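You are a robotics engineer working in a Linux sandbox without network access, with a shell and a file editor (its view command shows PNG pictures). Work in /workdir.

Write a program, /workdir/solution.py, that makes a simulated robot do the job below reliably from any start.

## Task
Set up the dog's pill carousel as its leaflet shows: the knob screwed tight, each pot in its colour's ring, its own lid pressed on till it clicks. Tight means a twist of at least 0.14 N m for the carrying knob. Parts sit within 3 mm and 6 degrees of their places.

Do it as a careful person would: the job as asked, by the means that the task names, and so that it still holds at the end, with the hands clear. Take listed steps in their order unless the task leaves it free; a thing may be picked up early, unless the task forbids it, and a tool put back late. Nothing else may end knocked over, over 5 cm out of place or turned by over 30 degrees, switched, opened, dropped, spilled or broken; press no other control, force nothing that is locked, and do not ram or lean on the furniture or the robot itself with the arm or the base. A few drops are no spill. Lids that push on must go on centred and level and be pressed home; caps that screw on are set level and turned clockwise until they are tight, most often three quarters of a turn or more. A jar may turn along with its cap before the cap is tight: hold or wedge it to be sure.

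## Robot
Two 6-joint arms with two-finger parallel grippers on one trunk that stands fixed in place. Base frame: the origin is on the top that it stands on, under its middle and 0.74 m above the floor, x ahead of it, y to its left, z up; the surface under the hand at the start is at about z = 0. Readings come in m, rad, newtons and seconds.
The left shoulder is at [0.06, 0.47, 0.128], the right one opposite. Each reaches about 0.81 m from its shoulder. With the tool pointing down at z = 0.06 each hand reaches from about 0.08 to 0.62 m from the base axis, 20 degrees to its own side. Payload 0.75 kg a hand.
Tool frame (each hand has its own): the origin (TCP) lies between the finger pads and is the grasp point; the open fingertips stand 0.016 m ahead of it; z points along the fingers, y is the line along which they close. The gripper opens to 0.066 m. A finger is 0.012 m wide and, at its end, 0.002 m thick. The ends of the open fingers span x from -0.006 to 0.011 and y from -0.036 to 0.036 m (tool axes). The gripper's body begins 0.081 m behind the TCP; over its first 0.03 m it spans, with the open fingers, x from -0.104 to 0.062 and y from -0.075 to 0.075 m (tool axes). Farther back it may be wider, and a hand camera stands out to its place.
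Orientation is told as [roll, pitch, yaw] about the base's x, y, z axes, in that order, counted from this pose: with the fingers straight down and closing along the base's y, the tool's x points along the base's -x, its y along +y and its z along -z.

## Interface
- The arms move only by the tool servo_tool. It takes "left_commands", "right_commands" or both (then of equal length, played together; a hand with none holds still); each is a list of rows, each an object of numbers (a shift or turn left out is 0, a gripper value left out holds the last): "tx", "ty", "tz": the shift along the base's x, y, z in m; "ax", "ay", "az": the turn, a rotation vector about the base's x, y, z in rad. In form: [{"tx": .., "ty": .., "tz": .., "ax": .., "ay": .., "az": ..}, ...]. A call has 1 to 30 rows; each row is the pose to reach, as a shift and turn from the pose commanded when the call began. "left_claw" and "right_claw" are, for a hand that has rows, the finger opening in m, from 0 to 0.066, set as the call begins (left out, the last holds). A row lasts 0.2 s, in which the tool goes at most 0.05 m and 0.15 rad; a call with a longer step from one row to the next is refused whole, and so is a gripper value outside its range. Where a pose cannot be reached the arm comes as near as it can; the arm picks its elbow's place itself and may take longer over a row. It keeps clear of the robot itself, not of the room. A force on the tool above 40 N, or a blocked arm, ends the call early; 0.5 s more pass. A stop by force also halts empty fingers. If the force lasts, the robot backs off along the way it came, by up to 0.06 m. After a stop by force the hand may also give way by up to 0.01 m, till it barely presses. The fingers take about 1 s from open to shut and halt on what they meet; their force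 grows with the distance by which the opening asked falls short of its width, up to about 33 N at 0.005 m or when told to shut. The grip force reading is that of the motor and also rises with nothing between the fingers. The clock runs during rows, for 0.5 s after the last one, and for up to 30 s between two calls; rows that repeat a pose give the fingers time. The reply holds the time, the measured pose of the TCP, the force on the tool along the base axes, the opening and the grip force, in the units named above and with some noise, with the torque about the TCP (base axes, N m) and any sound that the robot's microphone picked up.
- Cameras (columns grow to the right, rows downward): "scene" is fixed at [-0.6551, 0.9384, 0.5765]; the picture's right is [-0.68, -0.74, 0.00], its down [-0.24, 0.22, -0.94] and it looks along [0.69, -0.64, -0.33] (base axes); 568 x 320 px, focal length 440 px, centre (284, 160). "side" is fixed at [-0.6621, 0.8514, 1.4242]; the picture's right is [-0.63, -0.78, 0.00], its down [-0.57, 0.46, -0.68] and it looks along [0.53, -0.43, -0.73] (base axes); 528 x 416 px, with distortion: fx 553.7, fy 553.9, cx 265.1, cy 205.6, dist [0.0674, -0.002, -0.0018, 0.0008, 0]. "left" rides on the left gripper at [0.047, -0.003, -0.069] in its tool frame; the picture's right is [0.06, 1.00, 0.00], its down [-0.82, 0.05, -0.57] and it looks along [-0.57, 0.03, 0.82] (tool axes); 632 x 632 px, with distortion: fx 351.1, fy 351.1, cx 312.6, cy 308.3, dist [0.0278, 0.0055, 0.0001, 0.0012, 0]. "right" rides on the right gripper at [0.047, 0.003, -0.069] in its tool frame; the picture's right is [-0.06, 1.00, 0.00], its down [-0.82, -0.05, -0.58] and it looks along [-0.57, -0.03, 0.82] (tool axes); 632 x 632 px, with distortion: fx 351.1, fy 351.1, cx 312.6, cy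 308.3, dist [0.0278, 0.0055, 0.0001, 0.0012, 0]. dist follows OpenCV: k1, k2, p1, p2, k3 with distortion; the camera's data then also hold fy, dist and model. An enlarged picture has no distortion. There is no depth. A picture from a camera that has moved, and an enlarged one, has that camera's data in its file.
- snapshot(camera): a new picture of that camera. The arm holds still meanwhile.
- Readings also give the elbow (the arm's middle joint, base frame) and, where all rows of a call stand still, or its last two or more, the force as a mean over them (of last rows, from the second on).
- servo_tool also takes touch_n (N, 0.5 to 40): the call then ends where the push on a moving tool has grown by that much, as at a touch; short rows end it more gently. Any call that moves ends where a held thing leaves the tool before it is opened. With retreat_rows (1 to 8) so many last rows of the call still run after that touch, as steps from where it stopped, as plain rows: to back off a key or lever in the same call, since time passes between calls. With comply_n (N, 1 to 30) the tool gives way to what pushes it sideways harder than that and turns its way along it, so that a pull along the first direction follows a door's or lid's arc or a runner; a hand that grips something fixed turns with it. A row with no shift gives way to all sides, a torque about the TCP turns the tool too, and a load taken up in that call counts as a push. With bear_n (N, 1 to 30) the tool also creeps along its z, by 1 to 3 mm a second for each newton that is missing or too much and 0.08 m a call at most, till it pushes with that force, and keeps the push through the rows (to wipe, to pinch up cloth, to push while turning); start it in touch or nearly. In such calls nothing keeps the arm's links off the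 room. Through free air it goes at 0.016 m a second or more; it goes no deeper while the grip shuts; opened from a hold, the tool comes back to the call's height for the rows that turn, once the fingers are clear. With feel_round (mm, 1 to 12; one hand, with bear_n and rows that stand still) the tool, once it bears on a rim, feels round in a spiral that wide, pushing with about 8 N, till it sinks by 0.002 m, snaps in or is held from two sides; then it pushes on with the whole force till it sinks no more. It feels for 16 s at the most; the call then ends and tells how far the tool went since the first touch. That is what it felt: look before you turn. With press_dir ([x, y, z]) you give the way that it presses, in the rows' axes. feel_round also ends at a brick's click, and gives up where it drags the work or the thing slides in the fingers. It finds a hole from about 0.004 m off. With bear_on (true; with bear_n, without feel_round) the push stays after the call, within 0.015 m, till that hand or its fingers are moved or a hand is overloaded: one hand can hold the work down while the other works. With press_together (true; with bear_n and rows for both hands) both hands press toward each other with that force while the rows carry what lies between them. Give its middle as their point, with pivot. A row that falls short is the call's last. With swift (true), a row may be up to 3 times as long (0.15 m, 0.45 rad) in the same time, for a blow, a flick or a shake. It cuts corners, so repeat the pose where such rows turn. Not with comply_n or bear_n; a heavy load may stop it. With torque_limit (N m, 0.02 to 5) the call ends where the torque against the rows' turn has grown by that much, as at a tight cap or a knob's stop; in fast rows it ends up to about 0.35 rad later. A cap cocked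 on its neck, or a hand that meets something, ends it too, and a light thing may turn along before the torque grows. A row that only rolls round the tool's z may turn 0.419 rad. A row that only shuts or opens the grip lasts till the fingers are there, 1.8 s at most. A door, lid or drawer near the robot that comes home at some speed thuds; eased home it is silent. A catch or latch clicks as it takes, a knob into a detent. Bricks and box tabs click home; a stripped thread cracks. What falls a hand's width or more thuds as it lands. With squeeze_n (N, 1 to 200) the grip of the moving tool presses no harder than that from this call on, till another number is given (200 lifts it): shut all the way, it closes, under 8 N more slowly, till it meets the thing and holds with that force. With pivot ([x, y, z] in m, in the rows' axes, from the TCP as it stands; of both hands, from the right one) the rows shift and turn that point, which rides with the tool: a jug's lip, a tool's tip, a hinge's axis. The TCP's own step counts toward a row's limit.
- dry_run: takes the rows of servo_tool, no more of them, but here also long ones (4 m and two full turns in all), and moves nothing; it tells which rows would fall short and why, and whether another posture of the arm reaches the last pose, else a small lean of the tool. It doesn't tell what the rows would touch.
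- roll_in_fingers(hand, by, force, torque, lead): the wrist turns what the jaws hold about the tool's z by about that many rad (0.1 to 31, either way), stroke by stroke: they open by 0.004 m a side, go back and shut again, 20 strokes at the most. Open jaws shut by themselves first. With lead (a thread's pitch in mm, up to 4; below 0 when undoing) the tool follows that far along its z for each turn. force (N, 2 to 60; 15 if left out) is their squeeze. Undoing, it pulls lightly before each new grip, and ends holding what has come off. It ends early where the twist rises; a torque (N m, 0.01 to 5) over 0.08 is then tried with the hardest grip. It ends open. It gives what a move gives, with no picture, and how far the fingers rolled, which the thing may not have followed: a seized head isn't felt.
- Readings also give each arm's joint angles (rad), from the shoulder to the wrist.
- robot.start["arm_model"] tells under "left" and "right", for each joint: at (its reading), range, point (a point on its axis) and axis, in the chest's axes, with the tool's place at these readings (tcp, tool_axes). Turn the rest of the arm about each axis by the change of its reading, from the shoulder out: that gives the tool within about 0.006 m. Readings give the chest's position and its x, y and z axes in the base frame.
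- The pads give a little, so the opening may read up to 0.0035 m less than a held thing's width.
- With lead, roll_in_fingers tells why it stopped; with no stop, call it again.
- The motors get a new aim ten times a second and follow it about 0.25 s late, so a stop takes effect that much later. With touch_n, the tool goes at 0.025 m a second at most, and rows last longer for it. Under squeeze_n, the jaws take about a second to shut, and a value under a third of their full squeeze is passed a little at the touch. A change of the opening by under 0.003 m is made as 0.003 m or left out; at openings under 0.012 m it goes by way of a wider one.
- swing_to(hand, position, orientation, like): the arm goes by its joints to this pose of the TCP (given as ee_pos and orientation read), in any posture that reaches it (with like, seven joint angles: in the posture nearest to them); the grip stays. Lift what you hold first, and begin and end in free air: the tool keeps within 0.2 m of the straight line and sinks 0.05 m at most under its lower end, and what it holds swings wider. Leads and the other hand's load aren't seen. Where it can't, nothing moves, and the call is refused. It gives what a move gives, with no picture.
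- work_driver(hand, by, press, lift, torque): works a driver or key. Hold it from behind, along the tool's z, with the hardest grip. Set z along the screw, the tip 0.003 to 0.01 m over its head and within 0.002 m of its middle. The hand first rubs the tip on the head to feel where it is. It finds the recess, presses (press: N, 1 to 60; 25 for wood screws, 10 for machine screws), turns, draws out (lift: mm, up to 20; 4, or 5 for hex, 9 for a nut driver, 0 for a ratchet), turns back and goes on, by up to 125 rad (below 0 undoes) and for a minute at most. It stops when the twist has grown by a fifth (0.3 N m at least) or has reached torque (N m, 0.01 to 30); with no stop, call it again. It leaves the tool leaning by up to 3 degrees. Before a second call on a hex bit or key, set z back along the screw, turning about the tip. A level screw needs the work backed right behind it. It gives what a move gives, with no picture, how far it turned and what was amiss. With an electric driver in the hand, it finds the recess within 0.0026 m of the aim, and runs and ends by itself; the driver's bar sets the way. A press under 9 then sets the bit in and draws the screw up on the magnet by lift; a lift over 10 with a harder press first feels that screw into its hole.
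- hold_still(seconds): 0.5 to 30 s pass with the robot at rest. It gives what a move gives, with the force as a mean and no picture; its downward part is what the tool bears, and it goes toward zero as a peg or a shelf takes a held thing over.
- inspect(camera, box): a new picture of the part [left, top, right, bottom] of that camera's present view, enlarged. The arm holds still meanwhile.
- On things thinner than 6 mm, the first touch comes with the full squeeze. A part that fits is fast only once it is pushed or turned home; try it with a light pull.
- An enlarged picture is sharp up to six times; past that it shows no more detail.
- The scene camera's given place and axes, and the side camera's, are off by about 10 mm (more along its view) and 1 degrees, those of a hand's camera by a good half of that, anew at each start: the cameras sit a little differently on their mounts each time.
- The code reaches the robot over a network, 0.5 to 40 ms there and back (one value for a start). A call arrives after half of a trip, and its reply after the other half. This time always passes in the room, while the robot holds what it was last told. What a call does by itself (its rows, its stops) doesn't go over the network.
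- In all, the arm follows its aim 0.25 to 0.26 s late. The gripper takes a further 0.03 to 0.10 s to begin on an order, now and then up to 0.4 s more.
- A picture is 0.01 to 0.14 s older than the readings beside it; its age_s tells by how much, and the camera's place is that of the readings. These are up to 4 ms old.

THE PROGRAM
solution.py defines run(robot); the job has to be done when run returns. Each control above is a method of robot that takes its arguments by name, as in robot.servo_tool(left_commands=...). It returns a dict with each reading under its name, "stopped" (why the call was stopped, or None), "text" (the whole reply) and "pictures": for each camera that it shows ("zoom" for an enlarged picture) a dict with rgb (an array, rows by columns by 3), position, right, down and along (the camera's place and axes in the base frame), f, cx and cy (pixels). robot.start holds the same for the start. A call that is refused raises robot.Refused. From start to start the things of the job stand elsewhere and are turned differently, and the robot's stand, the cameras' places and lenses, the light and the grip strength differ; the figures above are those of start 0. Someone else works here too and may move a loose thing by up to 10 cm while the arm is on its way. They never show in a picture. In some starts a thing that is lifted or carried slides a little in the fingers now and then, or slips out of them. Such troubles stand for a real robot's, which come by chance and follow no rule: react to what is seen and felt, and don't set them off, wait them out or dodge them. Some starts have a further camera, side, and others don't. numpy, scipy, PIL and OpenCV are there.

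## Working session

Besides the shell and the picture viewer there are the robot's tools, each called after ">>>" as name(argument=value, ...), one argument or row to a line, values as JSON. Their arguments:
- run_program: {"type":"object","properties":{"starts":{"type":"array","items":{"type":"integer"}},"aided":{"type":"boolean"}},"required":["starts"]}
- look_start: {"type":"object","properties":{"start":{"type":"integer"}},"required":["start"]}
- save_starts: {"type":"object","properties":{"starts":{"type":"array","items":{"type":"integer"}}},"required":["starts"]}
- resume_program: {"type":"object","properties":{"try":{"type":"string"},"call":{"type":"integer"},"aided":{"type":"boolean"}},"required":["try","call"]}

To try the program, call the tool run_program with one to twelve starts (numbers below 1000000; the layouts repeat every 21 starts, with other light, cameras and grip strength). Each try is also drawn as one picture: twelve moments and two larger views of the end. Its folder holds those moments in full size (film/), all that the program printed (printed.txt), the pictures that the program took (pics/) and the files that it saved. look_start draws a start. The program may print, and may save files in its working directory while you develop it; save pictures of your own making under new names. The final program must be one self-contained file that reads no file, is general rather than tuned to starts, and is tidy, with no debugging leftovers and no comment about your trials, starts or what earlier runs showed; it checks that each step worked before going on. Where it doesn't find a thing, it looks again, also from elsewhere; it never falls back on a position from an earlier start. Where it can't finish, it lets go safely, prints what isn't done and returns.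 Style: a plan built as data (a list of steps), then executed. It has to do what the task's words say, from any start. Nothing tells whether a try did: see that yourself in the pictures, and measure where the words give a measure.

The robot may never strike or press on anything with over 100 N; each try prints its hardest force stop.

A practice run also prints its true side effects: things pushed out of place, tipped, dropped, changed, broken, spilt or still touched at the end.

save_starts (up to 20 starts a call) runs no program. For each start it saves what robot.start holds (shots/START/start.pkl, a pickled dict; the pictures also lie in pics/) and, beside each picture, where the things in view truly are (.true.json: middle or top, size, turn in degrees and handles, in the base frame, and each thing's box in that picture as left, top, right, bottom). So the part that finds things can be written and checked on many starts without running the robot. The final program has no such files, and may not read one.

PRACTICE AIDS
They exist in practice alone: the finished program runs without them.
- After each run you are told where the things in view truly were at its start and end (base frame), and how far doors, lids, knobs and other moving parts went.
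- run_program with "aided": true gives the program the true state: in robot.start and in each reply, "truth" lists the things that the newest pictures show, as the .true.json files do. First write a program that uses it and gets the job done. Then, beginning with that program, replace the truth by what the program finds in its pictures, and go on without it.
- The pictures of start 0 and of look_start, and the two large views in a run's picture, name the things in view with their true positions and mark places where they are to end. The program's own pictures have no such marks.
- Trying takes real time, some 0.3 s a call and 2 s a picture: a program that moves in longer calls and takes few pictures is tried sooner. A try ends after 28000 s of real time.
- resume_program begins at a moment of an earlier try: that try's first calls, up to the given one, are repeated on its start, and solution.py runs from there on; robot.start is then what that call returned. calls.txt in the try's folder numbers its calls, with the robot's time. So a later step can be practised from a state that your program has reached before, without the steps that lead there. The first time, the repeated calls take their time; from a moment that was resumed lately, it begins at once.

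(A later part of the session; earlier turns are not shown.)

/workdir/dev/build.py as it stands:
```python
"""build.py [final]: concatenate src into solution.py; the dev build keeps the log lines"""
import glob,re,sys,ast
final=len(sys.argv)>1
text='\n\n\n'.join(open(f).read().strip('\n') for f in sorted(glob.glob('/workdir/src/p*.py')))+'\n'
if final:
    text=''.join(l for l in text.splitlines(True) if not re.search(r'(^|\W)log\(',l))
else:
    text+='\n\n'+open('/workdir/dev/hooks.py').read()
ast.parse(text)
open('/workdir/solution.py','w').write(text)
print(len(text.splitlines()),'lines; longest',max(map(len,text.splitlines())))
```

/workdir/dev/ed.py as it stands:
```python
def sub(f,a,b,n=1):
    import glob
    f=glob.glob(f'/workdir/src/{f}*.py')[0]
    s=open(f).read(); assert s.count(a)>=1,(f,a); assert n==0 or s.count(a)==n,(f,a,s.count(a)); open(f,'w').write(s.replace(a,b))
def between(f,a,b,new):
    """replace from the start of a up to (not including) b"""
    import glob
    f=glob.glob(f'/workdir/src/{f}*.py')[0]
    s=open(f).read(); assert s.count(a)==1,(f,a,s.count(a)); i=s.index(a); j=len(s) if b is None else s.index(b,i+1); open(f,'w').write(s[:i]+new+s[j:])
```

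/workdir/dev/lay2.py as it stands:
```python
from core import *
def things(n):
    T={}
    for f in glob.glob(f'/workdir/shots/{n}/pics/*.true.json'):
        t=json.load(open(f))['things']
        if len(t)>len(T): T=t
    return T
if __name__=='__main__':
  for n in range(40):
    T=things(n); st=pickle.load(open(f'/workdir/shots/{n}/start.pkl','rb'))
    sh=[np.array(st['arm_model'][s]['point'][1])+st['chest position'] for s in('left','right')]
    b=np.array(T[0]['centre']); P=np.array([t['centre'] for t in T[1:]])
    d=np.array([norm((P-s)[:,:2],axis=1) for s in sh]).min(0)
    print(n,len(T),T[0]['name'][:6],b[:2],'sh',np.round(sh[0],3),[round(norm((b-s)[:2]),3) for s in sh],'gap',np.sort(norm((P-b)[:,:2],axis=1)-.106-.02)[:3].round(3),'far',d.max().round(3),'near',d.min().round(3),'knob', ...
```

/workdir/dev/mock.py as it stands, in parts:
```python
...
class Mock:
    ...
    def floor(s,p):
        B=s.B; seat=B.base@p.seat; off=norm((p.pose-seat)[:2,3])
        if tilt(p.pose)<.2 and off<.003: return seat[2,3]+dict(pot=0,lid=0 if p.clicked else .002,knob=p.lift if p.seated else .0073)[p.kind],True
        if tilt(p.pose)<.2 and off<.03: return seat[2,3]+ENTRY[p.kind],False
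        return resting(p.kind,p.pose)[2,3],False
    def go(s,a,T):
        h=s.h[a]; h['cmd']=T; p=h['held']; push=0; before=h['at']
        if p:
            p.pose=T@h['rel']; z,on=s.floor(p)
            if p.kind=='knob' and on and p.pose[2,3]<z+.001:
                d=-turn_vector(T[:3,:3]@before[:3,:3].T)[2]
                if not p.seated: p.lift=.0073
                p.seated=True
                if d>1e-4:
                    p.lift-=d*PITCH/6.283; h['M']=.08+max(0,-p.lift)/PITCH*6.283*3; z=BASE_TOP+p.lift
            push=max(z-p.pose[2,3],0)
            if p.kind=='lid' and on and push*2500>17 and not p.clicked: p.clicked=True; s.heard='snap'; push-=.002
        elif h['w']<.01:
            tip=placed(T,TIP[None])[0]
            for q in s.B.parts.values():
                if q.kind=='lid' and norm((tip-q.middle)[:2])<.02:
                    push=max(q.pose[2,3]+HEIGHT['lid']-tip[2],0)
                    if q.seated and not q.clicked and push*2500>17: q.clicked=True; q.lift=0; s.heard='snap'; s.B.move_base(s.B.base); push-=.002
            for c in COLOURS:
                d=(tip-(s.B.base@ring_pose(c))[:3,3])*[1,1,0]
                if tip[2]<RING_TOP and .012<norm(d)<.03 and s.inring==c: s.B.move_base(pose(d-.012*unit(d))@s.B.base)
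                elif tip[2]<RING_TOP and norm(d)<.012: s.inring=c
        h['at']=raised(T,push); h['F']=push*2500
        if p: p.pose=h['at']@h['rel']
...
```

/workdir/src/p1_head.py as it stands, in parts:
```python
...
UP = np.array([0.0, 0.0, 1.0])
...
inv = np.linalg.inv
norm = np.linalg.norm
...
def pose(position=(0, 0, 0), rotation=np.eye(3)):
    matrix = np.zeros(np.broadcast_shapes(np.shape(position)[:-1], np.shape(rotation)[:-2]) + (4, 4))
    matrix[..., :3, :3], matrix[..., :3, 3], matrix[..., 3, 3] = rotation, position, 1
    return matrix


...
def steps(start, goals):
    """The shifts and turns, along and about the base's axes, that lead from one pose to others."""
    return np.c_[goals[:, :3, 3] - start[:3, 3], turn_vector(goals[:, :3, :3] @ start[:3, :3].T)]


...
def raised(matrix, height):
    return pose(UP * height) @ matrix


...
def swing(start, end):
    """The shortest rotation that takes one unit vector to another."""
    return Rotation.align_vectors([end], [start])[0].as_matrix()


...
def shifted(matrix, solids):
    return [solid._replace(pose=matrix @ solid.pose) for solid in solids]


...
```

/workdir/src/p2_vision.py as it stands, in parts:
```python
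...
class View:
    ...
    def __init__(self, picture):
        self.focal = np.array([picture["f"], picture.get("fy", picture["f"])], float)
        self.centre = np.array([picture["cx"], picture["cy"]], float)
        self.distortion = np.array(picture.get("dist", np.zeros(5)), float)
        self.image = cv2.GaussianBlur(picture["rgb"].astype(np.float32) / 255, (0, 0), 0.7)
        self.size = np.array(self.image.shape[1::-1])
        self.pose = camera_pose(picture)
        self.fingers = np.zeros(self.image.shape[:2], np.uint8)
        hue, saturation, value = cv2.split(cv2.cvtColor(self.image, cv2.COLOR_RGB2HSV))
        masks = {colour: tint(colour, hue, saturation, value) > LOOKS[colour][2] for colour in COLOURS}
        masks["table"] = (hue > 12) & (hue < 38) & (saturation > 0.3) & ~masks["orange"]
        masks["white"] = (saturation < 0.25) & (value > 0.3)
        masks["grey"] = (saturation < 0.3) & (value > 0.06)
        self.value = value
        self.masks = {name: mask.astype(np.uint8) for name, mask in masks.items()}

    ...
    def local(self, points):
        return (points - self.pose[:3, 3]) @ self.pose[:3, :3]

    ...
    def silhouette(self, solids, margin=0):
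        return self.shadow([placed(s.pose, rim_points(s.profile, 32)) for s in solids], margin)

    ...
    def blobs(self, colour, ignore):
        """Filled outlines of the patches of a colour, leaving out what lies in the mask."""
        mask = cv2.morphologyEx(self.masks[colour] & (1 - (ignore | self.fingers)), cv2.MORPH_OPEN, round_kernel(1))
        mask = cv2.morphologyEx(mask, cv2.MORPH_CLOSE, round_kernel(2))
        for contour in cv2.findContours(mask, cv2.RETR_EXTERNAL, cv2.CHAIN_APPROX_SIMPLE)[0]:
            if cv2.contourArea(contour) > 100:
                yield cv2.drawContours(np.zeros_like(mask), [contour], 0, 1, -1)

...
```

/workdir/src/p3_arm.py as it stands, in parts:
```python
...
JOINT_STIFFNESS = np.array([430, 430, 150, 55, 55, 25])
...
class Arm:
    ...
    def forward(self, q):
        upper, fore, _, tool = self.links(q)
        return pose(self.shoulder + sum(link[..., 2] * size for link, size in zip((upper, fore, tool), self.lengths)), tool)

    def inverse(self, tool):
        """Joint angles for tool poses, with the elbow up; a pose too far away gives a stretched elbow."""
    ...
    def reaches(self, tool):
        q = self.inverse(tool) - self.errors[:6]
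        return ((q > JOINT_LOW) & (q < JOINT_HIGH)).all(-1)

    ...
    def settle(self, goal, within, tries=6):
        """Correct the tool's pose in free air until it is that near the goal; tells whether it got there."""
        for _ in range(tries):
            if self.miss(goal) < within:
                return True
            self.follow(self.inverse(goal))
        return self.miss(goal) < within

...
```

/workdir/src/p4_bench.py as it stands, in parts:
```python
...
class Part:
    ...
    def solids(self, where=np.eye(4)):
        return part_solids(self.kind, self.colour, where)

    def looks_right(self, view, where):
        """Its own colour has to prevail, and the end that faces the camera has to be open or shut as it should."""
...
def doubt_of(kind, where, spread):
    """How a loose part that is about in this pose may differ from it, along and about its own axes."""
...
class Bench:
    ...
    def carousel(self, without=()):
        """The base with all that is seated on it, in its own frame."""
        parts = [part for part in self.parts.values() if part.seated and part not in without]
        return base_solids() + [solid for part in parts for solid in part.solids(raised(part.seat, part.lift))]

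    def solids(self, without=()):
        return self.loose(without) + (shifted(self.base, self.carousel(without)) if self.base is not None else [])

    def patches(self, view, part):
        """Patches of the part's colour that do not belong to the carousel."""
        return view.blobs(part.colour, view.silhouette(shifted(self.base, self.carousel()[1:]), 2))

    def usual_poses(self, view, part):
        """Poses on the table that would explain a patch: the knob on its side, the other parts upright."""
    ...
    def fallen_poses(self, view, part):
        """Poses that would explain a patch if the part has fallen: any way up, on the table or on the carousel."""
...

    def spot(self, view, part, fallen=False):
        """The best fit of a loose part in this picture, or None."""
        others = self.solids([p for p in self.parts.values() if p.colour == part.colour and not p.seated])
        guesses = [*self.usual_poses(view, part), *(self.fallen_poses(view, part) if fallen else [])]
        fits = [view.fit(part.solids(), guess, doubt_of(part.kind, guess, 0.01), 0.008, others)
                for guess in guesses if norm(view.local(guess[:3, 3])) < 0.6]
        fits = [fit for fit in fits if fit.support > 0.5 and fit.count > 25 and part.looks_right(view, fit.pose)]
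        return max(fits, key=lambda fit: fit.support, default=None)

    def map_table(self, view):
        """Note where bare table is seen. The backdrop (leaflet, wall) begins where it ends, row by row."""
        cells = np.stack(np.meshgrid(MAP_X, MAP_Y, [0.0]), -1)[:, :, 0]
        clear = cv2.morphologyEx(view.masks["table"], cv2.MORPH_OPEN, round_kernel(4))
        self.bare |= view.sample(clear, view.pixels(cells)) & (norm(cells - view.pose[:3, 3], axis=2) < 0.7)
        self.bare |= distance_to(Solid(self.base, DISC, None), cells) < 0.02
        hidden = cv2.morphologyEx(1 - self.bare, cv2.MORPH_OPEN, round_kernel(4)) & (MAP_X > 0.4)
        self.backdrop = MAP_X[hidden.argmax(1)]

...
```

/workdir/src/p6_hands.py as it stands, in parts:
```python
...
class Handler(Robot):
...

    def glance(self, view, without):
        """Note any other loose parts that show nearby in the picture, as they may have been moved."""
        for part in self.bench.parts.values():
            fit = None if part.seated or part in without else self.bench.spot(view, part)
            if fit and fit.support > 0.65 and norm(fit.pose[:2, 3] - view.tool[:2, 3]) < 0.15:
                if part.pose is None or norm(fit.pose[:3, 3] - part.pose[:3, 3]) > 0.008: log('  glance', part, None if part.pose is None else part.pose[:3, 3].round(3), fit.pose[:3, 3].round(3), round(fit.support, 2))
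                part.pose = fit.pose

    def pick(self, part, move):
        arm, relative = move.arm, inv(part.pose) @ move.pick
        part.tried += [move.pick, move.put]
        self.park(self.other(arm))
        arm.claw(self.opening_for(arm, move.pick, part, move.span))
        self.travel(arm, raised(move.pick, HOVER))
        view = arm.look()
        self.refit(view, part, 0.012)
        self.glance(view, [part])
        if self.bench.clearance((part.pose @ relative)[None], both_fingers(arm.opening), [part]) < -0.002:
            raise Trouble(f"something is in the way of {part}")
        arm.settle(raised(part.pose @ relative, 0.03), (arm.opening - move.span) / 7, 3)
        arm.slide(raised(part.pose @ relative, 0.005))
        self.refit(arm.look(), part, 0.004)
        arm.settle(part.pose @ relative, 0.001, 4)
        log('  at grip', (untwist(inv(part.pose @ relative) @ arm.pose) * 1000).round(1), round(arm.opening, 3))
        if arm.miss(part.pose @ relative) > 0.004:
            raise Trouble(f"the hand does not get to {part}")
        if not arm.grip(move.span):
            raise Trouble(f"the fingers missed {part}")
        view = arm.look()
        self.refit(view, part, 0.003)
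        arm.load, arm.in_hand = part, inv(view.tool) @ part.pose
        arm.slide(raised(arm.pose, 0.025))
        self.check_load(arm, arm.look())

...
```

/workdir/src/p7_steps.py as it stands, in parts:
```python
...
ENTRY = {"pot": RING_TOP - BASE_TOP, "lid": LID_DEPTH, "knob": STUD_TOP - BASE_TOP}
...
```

```bash
cd /workdir/dev && awk '/STEP have the base/,/TROUBLE seat/' m24.txt | cut -c1-190 | head -120
```

```text
STEP have the base within reach -1
STEP screw the knob tight -1
  ideal right 0.0
the knob relay right 0.39 lean 1.72 at [ 0.216 -0.526  0.016] to [ 0.35  -0.454  0.026] q [[-0.42, -0.09, 2.43, 0.06, 0.91, 0.43], [-0.02, 0.23, 2.07, 0.14, 0.86, 1.36]] t 166.5
  refit 1.0 219 [-0.1 -0.1 -0.2 -0.9  2.  -0. ]
  refit 1.0 303 [-0.1  0.  -0.1  0.3  1.8 -0. ]
  at grip [ 0.5  0.6  0.2  1.5  0.4 -4. ] 0.046
  refit 1.0 164 [-0.  -0.  -0.  -0.4 -0.2  0. ]
  held 1.0 1.0 164 [-0.   0.   0.   0.2 -0.   0. ] 0.0145
  held 1.0 1.0 164 [-0.   0.   0.   0.2 -0.   0. ] 0.0145
  down [ 0.8 -0.1  0.3  1.   0.1 -1.5] [0, 0, np.float64(4.9)]
  before [ 350.4 -453.6   26.2]
  let go [ 351.8 -453.5   27.7] [ 0.  0. -0. -0.  0. -0.] 0.046
  lifted [  0.3   2.2  -4.8 -14.6  -3.3  -0.7]
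  ideal right 0.0
the knob relay right 0.12 lean 1.0 at [ 0.351 -0.45   0.016] to [ 0.435 -0.546  0.072] q [[0.54, 0.41, 1.99, -0.61, 1.12, -0.74], [-0.66, 0.46, 1.95, 1.19, 1.13, -2.31]] t 199.2
  refit 1.0 221 [-0.   0.1  0.1  0.1  1.8  0. ]
  refit 1.0 261 [-0.   0.  -0.   0.2  2.4  0. ]
  at grip [ 0.3 -0.   0.3 -1.1  0.1  1.2] 0.062
  refit 1.0 215 [ 0.  -0.   0.  -0.3  2.5  0. ]
  held 1.0 1.0 215 [-0.1  0.  -0.   0.2  6.7  0. ] 0.030100000000000002
  held 1.0 1.0 215 [-0.1  0.  -0.   0.2  6.9  0. ] 0.030100000000000002
  down [-0.   0.1 -0.1 -0.2  0.   0.8] [0, 0, np.float64(6.0)]
  before [ 434.5 -546.4   72.1]
  let go [ 435.2 -547.1   73.8] [ 0.  0. -0. -0.  0.  0.] 0.062
  lifted [ -4.3  -1.3  -2.9   6.9  -0.3 -11.1]
  ideal right 0.0
the knob direct right 0.0 lean 0.0 at [ 0.441 -0.541  0.039] to [ 0.328 -0.071  0.097] q [[-0.18, 0.4, 1.63, 0.0, 1.11, -0.01], [0.98, 0.67, 1.15, 0.0, 1.33, 0.07]] t 227.0
  refit 1.0 123 [-0.1 -0.1  0.2  0.1  0.4  0. ]
  refit 1.0 169 [-0.   0.1 -0.1  0.5  0.1  0. ]
  at grip [ 0.1 -0.1  0.1 -0.1  0.2 -0.1] 0.062
  refit 1.0 116 [ 0.  -0.   0.   0.4  0.3  0. ]
  held 1.0 1.0 116 [ 0.  -0.   0.1  0.9  0.5  0. ] 0.030100000000000002
  held 1.0 1.0 116 [ 0.  -0.   0.1  0.8  0.3  0. ] 0.030100000000000002
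  base 1.0 642 [-0.1  0.1 -0.1 -0.5 -0.3  0.2]
  over [-0.4 -1.  21.3]
  held 1.0 1.0 116 [ 0.  -0.   0.1  0.8  0.6 -0. ] 0.030100000000000002
  base 0.97 683 [-0.   0.  -0.   0.3  0.   0. ]
  over [-0.1 -0.2 14.3]
  enter [-0.  -0.1  7.5] [0, 0, np.float64(3.5)]
  rest [-1.1 -1.7  7.5] [0, 0, np.float64(13.1)]
  turn 2.7 [0, 0, np.float64(13.1)] [0, 0, 0.08] lift 6.8
  before [326.8 -72.6 103.8]
  let go [327.2 -72.1 106.7] [ 0.  0.  0. -0.  0. -0.] 0.062
  lifted [ 0.4  0.2 -7.4 -6.7 14.2 -0.1]
  base 0.99 764 [ 0.1 -0.1  0.   0.2 -0.  -0.2]
  seat the knob 0.99 143 [-0.1  0.1  7.1 -0.5 -0.7 -0. ]
  base 0.98 759 [-0.  -0.  -0.   0.2  0.1 -0.1]
  seat the knob 1.0 181 [-0.1  0.1  7.  -0.4 -0.2  0. ]
  turn 1.5 [0, 0, 0] [0, 0, 0.08] lift 6.2
  turn 2.7 [0, 0, 0] [0, 0, 0.08] lift 5.9
  base 0.99 762 [ 0.  -0.   0.  -0.1  0.1  0.1]
  seat the knob 0.97 182 [-0.1  0.1  5.9 -0.2 -0.2 -0. ]
  turn 1.5 [0, 0, 0] [0, 0, 0.08] lift 5.1
  turn 2.7 [0, 0, np.float64(0.0)] [0, 0, 0.08] lift 4.9
  base 0.98 765 [-0.   0.  -0.   0.  -0.2 -0.1]
  seat the knob 0.99 178 [-0.1  0.1  4.8 -0.7 -0.  -0. ]
  turn 1.5 [0, 0, np.float64(0.0)] [0, 0, 0.08] lift 4.0
  turn 2.7 [0, 0, 0] [0, 0, 0.08] lift 3.7
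  base 0.98 766 [ 0.  -0.   0.  -0.1 -0.   0.1]
  seat the knob 0.98 178 [-0.1  0.1  3.7 -0.5  0.  -0. ]
  turn 1.5 [0, 0, 0] [0, 0, 0.08] lift 2.9
  turn 2.7 [0, 0, 0] [0, 0, 0.08] lift 2.6
  base 0.98 781 [ 0.   0.   0.   0.2  0.  -0.1]
  seat the knob 0.99 178 [-0.   0.1  2.6 -0.8 -0.4 -0. ]
  turn 1.5 [0, 0, 0] [0, 0, 0.08] lift 1.8
  turn 2.7 [0, 0, 0] [0, 0, 0.08] lift 1.6
  base 0.96 788 [ 0.   0.  -0.  -0.3  0.2  0. ]
  seat the knob 0.99 178 [-0.1  0.1  1.6 -0.1 -0.1  0. ]
  turn -0.9 [0, 0, 0] [0, 0, 0.08] lift 1.2
  turn 0.9 [0, 0, 0] [0, 0, 0.08] lift 0.8
  turn 2.7 [0, 0, np.float64(0.0)] [0, 0, 0.08] lift 0.5
  base 0.96 794 [-0.   0.  -0.   0.1 -0.1 -0. ]
  seat the knob 0.99 178 [-0.1  0.1  0.5 -0.1  0.  -0. ]
  !! right 424.4 None the torque grew [ 0.98  0.67  1.14  0.    1.33 -0.96]
  turn -0.96 [0, 0, np.float64(0.0)] [0, 0, np.float64(0.3459339444026621)] lift 0.1
  turn -0.94 [0, 0, np.float64(0.0)] [0, 0, np.float64(0.3939339396749738)] lift 0.1
  turn -0.93 [0, 0, np.float64(0.0)] [0, 0, np.float64(0.4419339349472851)] lift 0.1
  base 0.99 781 [-0.1  0.1  0.1 -0.3  0.1  0. ]
  seat the knob 0.99 135 [ 0.1  0.   0.3 -0.1  1.   0. ]
STEP seat the red pot -1
  ideal right 0.85
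the red pot direct right 0.85 lean 0.0 at [0.125 0.041 0.017] to [ 0.386 -0.068  0.052] q [[1.44, 0.87, 1.02, -0.0, 1.25, 0.05], [0.89, 0.84, 1.0, 0.0, 1.3, -2.11]] t 429.9
  refit 1.0 123 [-0.2 -0.5  0.2  0.1  0.1 -0. ]
  glance the red lid [ 0.278 -0.304 -0.   ] [0.127 0.049 0.002] 0.69
  refit 1.0 161 [ 0.   0.1 -0.2  0.1  0.2 -0. ]
  at grip [-0.  -0.  -0.  -0.   0.  -0.1] 0.066
  refit 1.0 107 [-0.   0.  -0.   0.2 -0.  -0. ]
  held 1.0 1.0 62 [ 0.  -0.   0.   0.4 -0.7  0. ] 0.034499999999999996
  held 1.0 1.0 62 [-0.  -0.   0.   0.3 -0.2 -0. ] 0.034499999999999996
  base 0.99 598 [ 0.  -0.  -0.  -0.5 -0.  -0.2]
  over [-0.2  0.1 23.9]
  held 1.0 1.0 46 [ 0.   0.1 -0.1  0.1 -0.3  0. ] 0.034499999999999996
  base 0.98 679 [-0.  -0.  -0.1 -0.  -0.2  0.2]
  over [ 0.  0. 15.]
  enter [-0.1 -0.1  6. ] [0, 0, 0]
  rest [-2.8 -3.5 12.2] [0, 0, np.float64(36.1)]
  felt [-2.8 -3.5 12.2] [0, 0, np.float64(36.1)]
  rest [ 7.6  9.4 32.3] [0, 0, 0]
  held 1.0 1.0 81 [ 0.   0.   0.   1.  -0.7 -0. ] 0.034499999999999996
  base 0.98 555 [-0.  0. -0. -0. -0.  0.]
  over [-0.2 -0.2 15.1]
  enter [0.1 0.1 5.9] [0, 0, 0]
  rest [-2.7 -3.3 12.2] [0, 0, np.float64(36.3)]
  felt [-2.7 -3.3 12.2] [0, 0, np.float64(36.3)]
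  rest [ 7.9  9.7 32.5] [0, 0, 0]
  held 1.0 1.0 83 [ 0.  -0.   0.   1.  -0.1 -0. ] 0.034499999999999996
  base 0.98 557 [-0.   0.   0.  -0.   0.  -0.2]
  over [-0.2 -0.2 15.1]
  enter [0.2 0.2 5.9] [0, 0, 0]
  rest [-2.6 -3.2 12.2] [0, 0, np.float64(36.3)]
  felt [-2.6 -3.2 12.2] [0, 0, np.float64(36.3)]
  rest [ 7.9  9.8 32.6] [0, 0, 0]
seat the red pot: the red pot does not go in
TROUBLE seat the red pot the red pot does not go in 466.2 
```

```bash
cd /workdir && grep -n -A28 "def insert" src_bak_027/p*.py | cut -d- -f3- | cut -c1-170; grep -h -E "enter|rest |felt" runs/021_start2[2-6]/out.txt | head -40
```

```text
src_bak_027/p7_steps.py:16:    def insert(self, part):
        """Fetch a part and lower it into its seat. Returns the arm, which still holds it."""
        move = self.fetch(part)
        arm, entry, rest = move.arm, ENTRY[part.kind], REST[part.kind]
        self.travel(arm, raised(move.put, entry + 0.035))
        self.line_up(arm, entry + 0.012, 0.003, search=0.012)
        for _ in range(3):
            goal = self.line_up(arm, entry + 0.003, 0.0008)
            arm.slide(raised(goal, max(entry - 0.006, rest - 0.001)), 0.004, free=False)
            log('  enter', ((arm.pose - goal)[:3, 3] * 1000).round(1), arm.reply[arm.side + '_contact_force'])
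            arm.sink(7)
            log('  rest', ((arm.pose - goal)[:3, 3] * 1000).round(1), arm.reply[arm.side + '_contact_force'])
            if (arm.pose - goal)[2, 3] > rest + 0.0015:
                arm.feel_in()
                log('  felt', ((arm.pose - goal)[:3, 3] * 1000).round(1), arm.reply[arm.side + '_contact_force'])
                arm.sink(7)
                log('  rest', ((arm.pose - goal)[:3, 3] * 1000).round(1), arm.reply[arm.side + '_contact_force'])
            if (arm.pose - goal)[2, 3] < rest + 0.002:
                return arm
            arm.slide(raised(arm.pose, entry + 0.008 - (arm.pose - goal)[2, 3]))
        raise Trouble(f"{part} does not go in")

    def line_up(self, arm, height, within, search=0.004):
        """Bring the held part that high over its seat, by eye. Returns the tool pose that seats it."""
        view = arm.look()
        self.check_load(arm, view)
        self.check_base(view, search)
        goal = self.aligned(arm, self.bench.base @ arm.load.seat)
        arm.settle(raised(goal, height), within, 5)
  enter [1.  0.6 7. ] [1.0, 0.6, 7.5]
  rest [1.  0.7 7.1] [0.9, 0.6, 6.6]
  enter [ 0.  -0.2  7.1] [0.5, -0.6, 2.3]
  rest [ 0.7 -0.6  0.3] [0.3, -0.3, 7.7]
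  enter [ 0.7 -1.6 10.3] [0.5, -0.2, 4.6]
  rest [ 0.6 -0.3  0.6] [-3.8, 10.5, 2.7]
  enter [-0.3  1.3  6. ] [0.9, 1.0, 1.4]
  rest [-0.2  1.6 -0.2] [-0.7, -2.1, 8.0]
  enter [0.9 1.5 8.5] [0.3, -0.1, 1.2]
  rest [0.6 2.2 0.2] [0.0, -0.6, 4.3]
  enter [0.7 1.1 6.4] [0.5, 0.9, 0.8]
  rest [1.  0.6 0.5] [-1.0, 0.1, 11.8]
  enter [ 0.7 -0.   7.6] [0.6, 1.8, 1.8]
  rest [ 0.8  0.3 -0.2] [-0.3, -0.6, 4.7]
  enter [0.9 0.3 5.7] [0.9, 0.7, 0.2]
  rest [-0.1 -0.9  1.6] [-1.1, 0.0, 7.7]
  enter [-0.7  0.1  2.3] [0.5, 1.0, 1.2]
  rest [-0.9 -0.   1.3] [0.8, 0.5, 9.4]
  enter [0.1 0.2 3. ] [-0.3, 0.9, 2.2]
  rest [-0.2  0.9  1.3] [0.7, 1.4, 6.6]
  enter [0.2 0.8 5.3] [-0.9, -0.4, 2.1]
  rest [0.1 1.2 1.5] [-0.2, 0.8, 9.1]
  enter [0.2 0.5 2.3] [0.6, 0.6, 0.6]
  rest [0.2 0.1 1.5] [0.2, -0.5, 6.1]
  enter [-0.4 -0.4  3.4] [0.0, 0.2, 1.6]
  rest [-0.4 -0.5  1.5] [0.0, 0.1, 7.3]
  enter [ 0.2  1.1 10.2] [-1.1, -2.2, 5.9]
  rest [-0.1 -0.3 -0. ] [1.3, 2.0, 10.7]
  enter [ 0.2 -0.1  7.2] [0.8, 0.0, 1.7]
  rest [-0.   0.   0.2] [2.8, 3.9, 11.5]
  enter [0.9 1.3 9.9] [-2.0, 0.5, 8.5]
  rest [0.7 1.3 9.8] [-0.5, -1.8, 5.8]
  felt [0.6 1.7 0. ] [1.0, 0.8, 4.9]
  rest [ 0.6  1.5 -0. ] [1.0, 1.9, 4.9]
  enter [0.6 0.5 6.9] [0.2, 0.3, 1.1]
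  rest [ 0.2  0.5 -0.2] [0.4, 0.8, 9.2]
  enter [0.6 0.3 8.4] [1.8, 1.7, 2.9]
  rest [ 0.9 -0.1  0. ] [2.2, 1.9, 9.2]
  enter [0.6 0.3 8. ] [1.0, 1.1, 1.4]
  rest [ 0.2 -0.3  0.3] [1.9, 2.7, 3.0]
```

```bash
cd /workdir/dev && python - <<'E'
from ed import *
s=open('mock.py').read()
s=s.replace("""        if p:
            p.pose=T@h['rel']; z,on=s.floor(p)
""","""        k=s.k[a]; q=k.inverse(T); J=(steps(T,k.forward(q+1e-5*np.eye(6)))/1e-5)[:,2] if k.reaches(T) else np.ones(6); give=J/JOINT_STIFFNESS; K=1/(J@give)
        if p:
            z,on=s.floor(p); inside=on and p.pose[2,3]<(s.B.base@p.seat)[2,3]+ENTRY[p.kind]-.001; was=p.pose
            p.pose=T@h['rel']
            if inside and p.pose[2,3]<(s.B.base@p.seat)[2,3]+ENTRY[p.kind]:
                p.pose=pose(np.r_[was[:2,3],p.pose[2,3]],swing(p.pose[:3,2],UP)@p.pose[:3,:3]); T=p.pose@inv(h['rel'])
            z,on=s.floor(p)
""").replace("push*2500","push*K")
s=s.replace("h['at']=raised(T,push); h['F']","h['at']=raised(T,push); h['F']")
open('mock.py','w').write(s)
sub('p4','''    def patches(self, view, part):
        """Patches of the part's colour that do not belong to the carousel."""
        return view.blobs(part.colour, view.silhouette(shifted(self.base, self.carousel()[1:]), 2))
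''','''    def patches(self, view, part):
        """Patches of the part's colour that belong neither to the carousel nor to a part just made out."""
        return view.blobs(part.colour, view.explained | view.silhouette(shifted(self.base, self.carousel()[1:]), 2))
''')
sub('p2','''        self.fingers = np.zeros(self.image.shape[:2], np.uint8)
''','''        self.fingers = self.explained = np.zeros(self.image.shape[:2], np.uint8)
''')
sub('p6','''    def glance(self, view, without):
        """Note any other loose parts that show nearby in the picture, as they may have been moved."""
        for part in self.bench.parts.values():
            fit = None if part.seated or part in without else self.bench.spot(view, part)
''','''    def glance(self, view, known):
        """Note any other loose parts that show nearby in the picture, as they may have been moved."""
        view.explained = view.silhouette(known.solids(known.pose), 4)
        for part in self.bench.parts.values():
            fit = None if part.seated or part is known else self.bench.spot(view, part)
''')
sub('p6','self.glance(view, [part])','self.glance(view, part)',2)
E
(timeout 570 python mock.py 24 > m24.txt 2>&1 &) ; timeout 570 python mock.py 39 > m39.txt 2>&1; sleep 5; for f in m24 m39; do grep -E "TROUBLE|RESULT|Error|glance" $f.txt | cut -c1-200 | head -30; tail -3 $f.txt|cut -c1-200; done; awk '/STEP have the base/,/STEP screw/' m39.txt | cut -c1-190
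```

```text
TROUBLE seat the orange pot the hand does not get to the orange pot 471.2 
RESULT ['24'] [] 948 44
The pill carousel is set up.
END []
RESULT ['24'] [] 948 44
TROUBLE seat the red pot the hand does not get to the red pot 437.9 
  glance the orange lid [ 0.369 -0.355  0.   ] [ 0.209 -0.112  0.   ] 0.7
TROUBLE press the orange lid on the orange lid is not where it was 800.5 
RESULT ['39'] [] 1042 50
The pill carousel is set up.
END []
RESULT ['39'] [] 1042 50
STEP have the base within reach -1
  base 0.98 881 [ 0.1 -0.1 -0.1 -0.5 -0.3  0.1]
  found base [ 0.422 -0.076  0.   ] 1.0
STEP screw the knob tight -1
```

```bash
cd /workdir/dev && grep -B22 -m1 "TROUBLE" m24.txt | cut -c1-220; grep -B12 -m1 "TROUBLE" m39.txt | cut -c1-220
```

```text
  refit 1.0 107 [-0.  -0.  -0.   0.1  0.3 -0. ]
  held 1.0 1.0 107 [-0.  -0.   0.   0.3  0.3 -0. ] 0.034499999999999996
  held 1.0 1.0 62 [-0.  -0.   0.  -0.4  0.6  0. ] 0.034499999999999996
  base 0.99 597 [ 0.  -0.  -0.  -0.7 -0.1 -0.2]
  over [-0.1  0.1 23.9]
  held 1.0 1.0 46 [-0.  -0.  -0.  -0.1  1.7 -0. ] 0.034499999999999996
  base 0.98 679 [-0.  -0.  -0.   0.2 -0.2  0.2]
  over [-0. -0. 15.]
  enter [-0.  -0.   5.9] [0, 0, np.float64(0.0)]
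  rest [-0.  -0.   0.2] [0, 0, np.float64(7.2)]
  before [386.2 -68.5  52. ]
  let go [386.2 -68.5  52. ] [ 0.  -0.   0.4 -0.1  0.  -0. ] 0.048
  lifted [-0.1  0.1 -0.7 -0.3 -0.1  0. ]
  base 0.98 794 [0.  0.  0.  0.  0.3 0.1]
  seat the red pot 1.0 57 [ 0.1 -0.   0.3  0.2 -2.  -0. ]
STEP seat the orange pot -1
  ideal right 0.8
the orange pot relay left 0.0 lean 0.0 at [0.493 0.204 0.017] to [ 0.14  -0.032  0.032] q [[-0.55, 0.84, 1.07, 0.0, 1.23, -0.03], [-1.41, 0.83, 1.08, 0.0, 1.23, -0.02]] t 181.1
  refit 1.0 124 [ 1.5 -0.5  0.1 -0.3  0.  -0. ]
  refit 1.0 167 [ 0.1  0.  -0.2  0.5 -0.6  0. ]
  at grip [ -2.   -0.   -6.6   0.4 -14.2   0.1] 0.066
seat the orange pot: the hand does not get to the orange pot
TROUBLE seat the orange pot the hand does not get to the orange pot 471.2 
  turn -1.08 [0, 0, np.float64(0.0)] [0, 0, np.float64(0.37308346349872756)] lift 0.1
  turn -1.06 [0, 0, np.float64(0.0)] [0, 0, np.float64(0.4210834513005937)] lift 0.1
  turn -1.05 [0, 0, np.float64(0.0)] [0, 0, np.float64(0.469083439123175)] lift 0.1
  base 1.0 815 [ 0.1 -0.1  0.   0.3  0.   0.1]
  seat the knob 1.0 136 [-0.2 -0.   0.3  0.1 -0.4 -0. ]
STEP seat the red pot -1
  ideal right 0.77
the red pot relay left 0.0 lean 0.0 at [0.249 0.136 0.017] to [0.201 0.028 0.032] q [[-1.06, 0.47, 1.7, -0.0, 0.97, -0.01], [-1.26, 0.69, 1.34, 0.0, 1.11, -0.04]] t 185.2
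  refit 1.0 124 [-0.  -0.1  0.1 -0.3 -0.1  0. ]
  refit 1.0 168 [ 0.  -0.1 -0.2 -0.2 -0.1 -0. ]
  at grip [ -1.5  -0.1  -4.5   0.1 -12.3   0.2] 0.066
seat the red pot: the hand does not get to the red pot
TROUBLE seat the red pot the hand does not get to the red pot 437.9 
```

```bash
cd /workdir/dev && python - <<'E'
from ed import *
between('p4','    def spot(self, view, part, fallen=False):','    def map_table','''    def spot(self, view, part, fallen=False):
        """The best fit of a loose part in this picture, or None; a pot and its lid compete for the same patches."""
        rivals = [rival for rival in self.parts.values() if rival.colour == part.colour and not rival.seated]
        others = self.solids(rivals)

        def fits(rival):
            guesses = [*self.usual_poses(view, rival), *(self.fallen_poses(view, rival) if fallen else [])]
            found = [view.fit(rival.solids(), guess, doubt_of(rival.kind, guess, 0.01), 0.008, others)
                     for guess in guesses if norm(view.local(guess[:3, 3])) < 0.6]
            return [fit for fit in found if fit.support > 0.5 and fit.count > 25 and rival.looks_right(view, fit.pose)]

        own = fits(part)
        for other in [fit for rival in rivals if own and rival is not part for fit in fits(rival)]:
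            own = [fit for fit in own if fit.support > other.support or norm((fit.pose - other.pose)[:2, 3]) > 0.025]
        return max(own, key=lambda fit: fit.support, default=None)

''')
sub('p6','arm.settle(part.pose @ relative, 0.001, 4)','arm.settle(part.pose @ relative, 0.001)')
s=open('mock.py').read()
s=s.replace("""        k=s.k[a]; q=k.inverse(T); J""","""        k=s.k[a]; q=k.inverse(T); fr=np.array([.002,.004,.002,.001,.001,.002]); h['q']=q=np.clip(h.get('q',q),q-fr,q+fr); T=k.forward(q)
        J""")
open('mock.py','w').write(s)
E
cat > mm.sh <<'E'
#!/bin/bash
# mm.sh rate seed starts...
r=$1; s=$2; shift 2
printf '%s\n' "$@" | xargs -P2 -I{} sh -c "OMP_NUM_THREADS=1 timeout 900 python mock.py {} $r $s > mo/m{}_$s.txt 2>&1"
for n in "$@"; do echo "== $n"; grep -E "TROUBLE|RESULT|Error|>>>|Not done" mo/m${n}_$s.txt | cut -c1-170 | head -${H:-30}; done
E
chmod +x mm.sh; mkdir -p mo; ./mm.sh 0.1 1 23 24 39 41 34 37
```

```text
== 23
>>> drop the yellow pot over [0.28  0.03  0.094]
TROUBLE seat the yellow pot the yellow pot has slipped 515.0 
>>> drop the blue pot up [ 0.377 -0.308  0.07 ]
TROUBLE seat the blue pot the blue pot has slipped 661.3 
RESULT ['23', '0.1', '1'] [] 983 47
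== 24
>>> drop the orange pot over [0.441 0.032 0.095]
TROUBLE seat the orange pot the orange pot has slipped 471.9 
TROUBLE seat the orange pot the orange pot is not where it was 516.6 
>>> drop the orange pot over [0.302 0.392 0.222]
TROUBLE seat the orange pot the orange pot has slipped 558.5 
>>> drop the orange pot over [0.312 0.376 0.115]
TROUBLE seat the orange pot the orange pot has slipped 594.9 
RESULT ['24', '0.1', '1'] [] 1114 53
== 39
>>> drop the red pot up [ 0.27  -0.091  0.074]
TROUBLE seat the red pot the red pot has slipped 465.8 
>>> drop the orange pot side [ 0.241 -0.074  0.1  ]
TROUBLE seat the orange pot the orange pot has slipped 510.9 
>>> slide the pink pot
RESULT ['39', '0.1', '1'] [] 1078 53
== 41
>>> drop the red pot over [ 0.155 -0.027  0.162]
TROUBLE seat the red pot the red pot has slipped 443.7 
>>> drop the purple pot up [0.432 0.092 0.083]
TROUBLE seat the purple pot the purple pot has slipped 758.2 
RESULT ['41', '0.1', '1'] [] 1064 54
== 34
>>> drop the pink pot side [ 0.359 -0.113  0.097]
TROUBLE seat the pink pot the pink pot has slipped 722.7 
>>> drop the red lid up [ 0.361 -0.244  0.072]
TROUBLE press the red lid on the red lid has slipped 814.6 
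>>> slide the orange lid
RESULT ['34', '0.1', '1'] [] 1078 52
== 37
>>> drop the blue pot up [0.2   0.024 0.164]
TROUBLE seat the blue pot the blue pot has slipped 605.0 
>>> drop the pink pot side [ 0.198 -0.011  0.167]
TROUBLE seat the pink pot the pink pot has slipped 727.7 
RESULT ['37', '0.1', '1'] [] 1073 50
```

```bash
cd /workdir && python dev/build.py && python -c "import solution"
```

```text
1819 lines; longest 342
```

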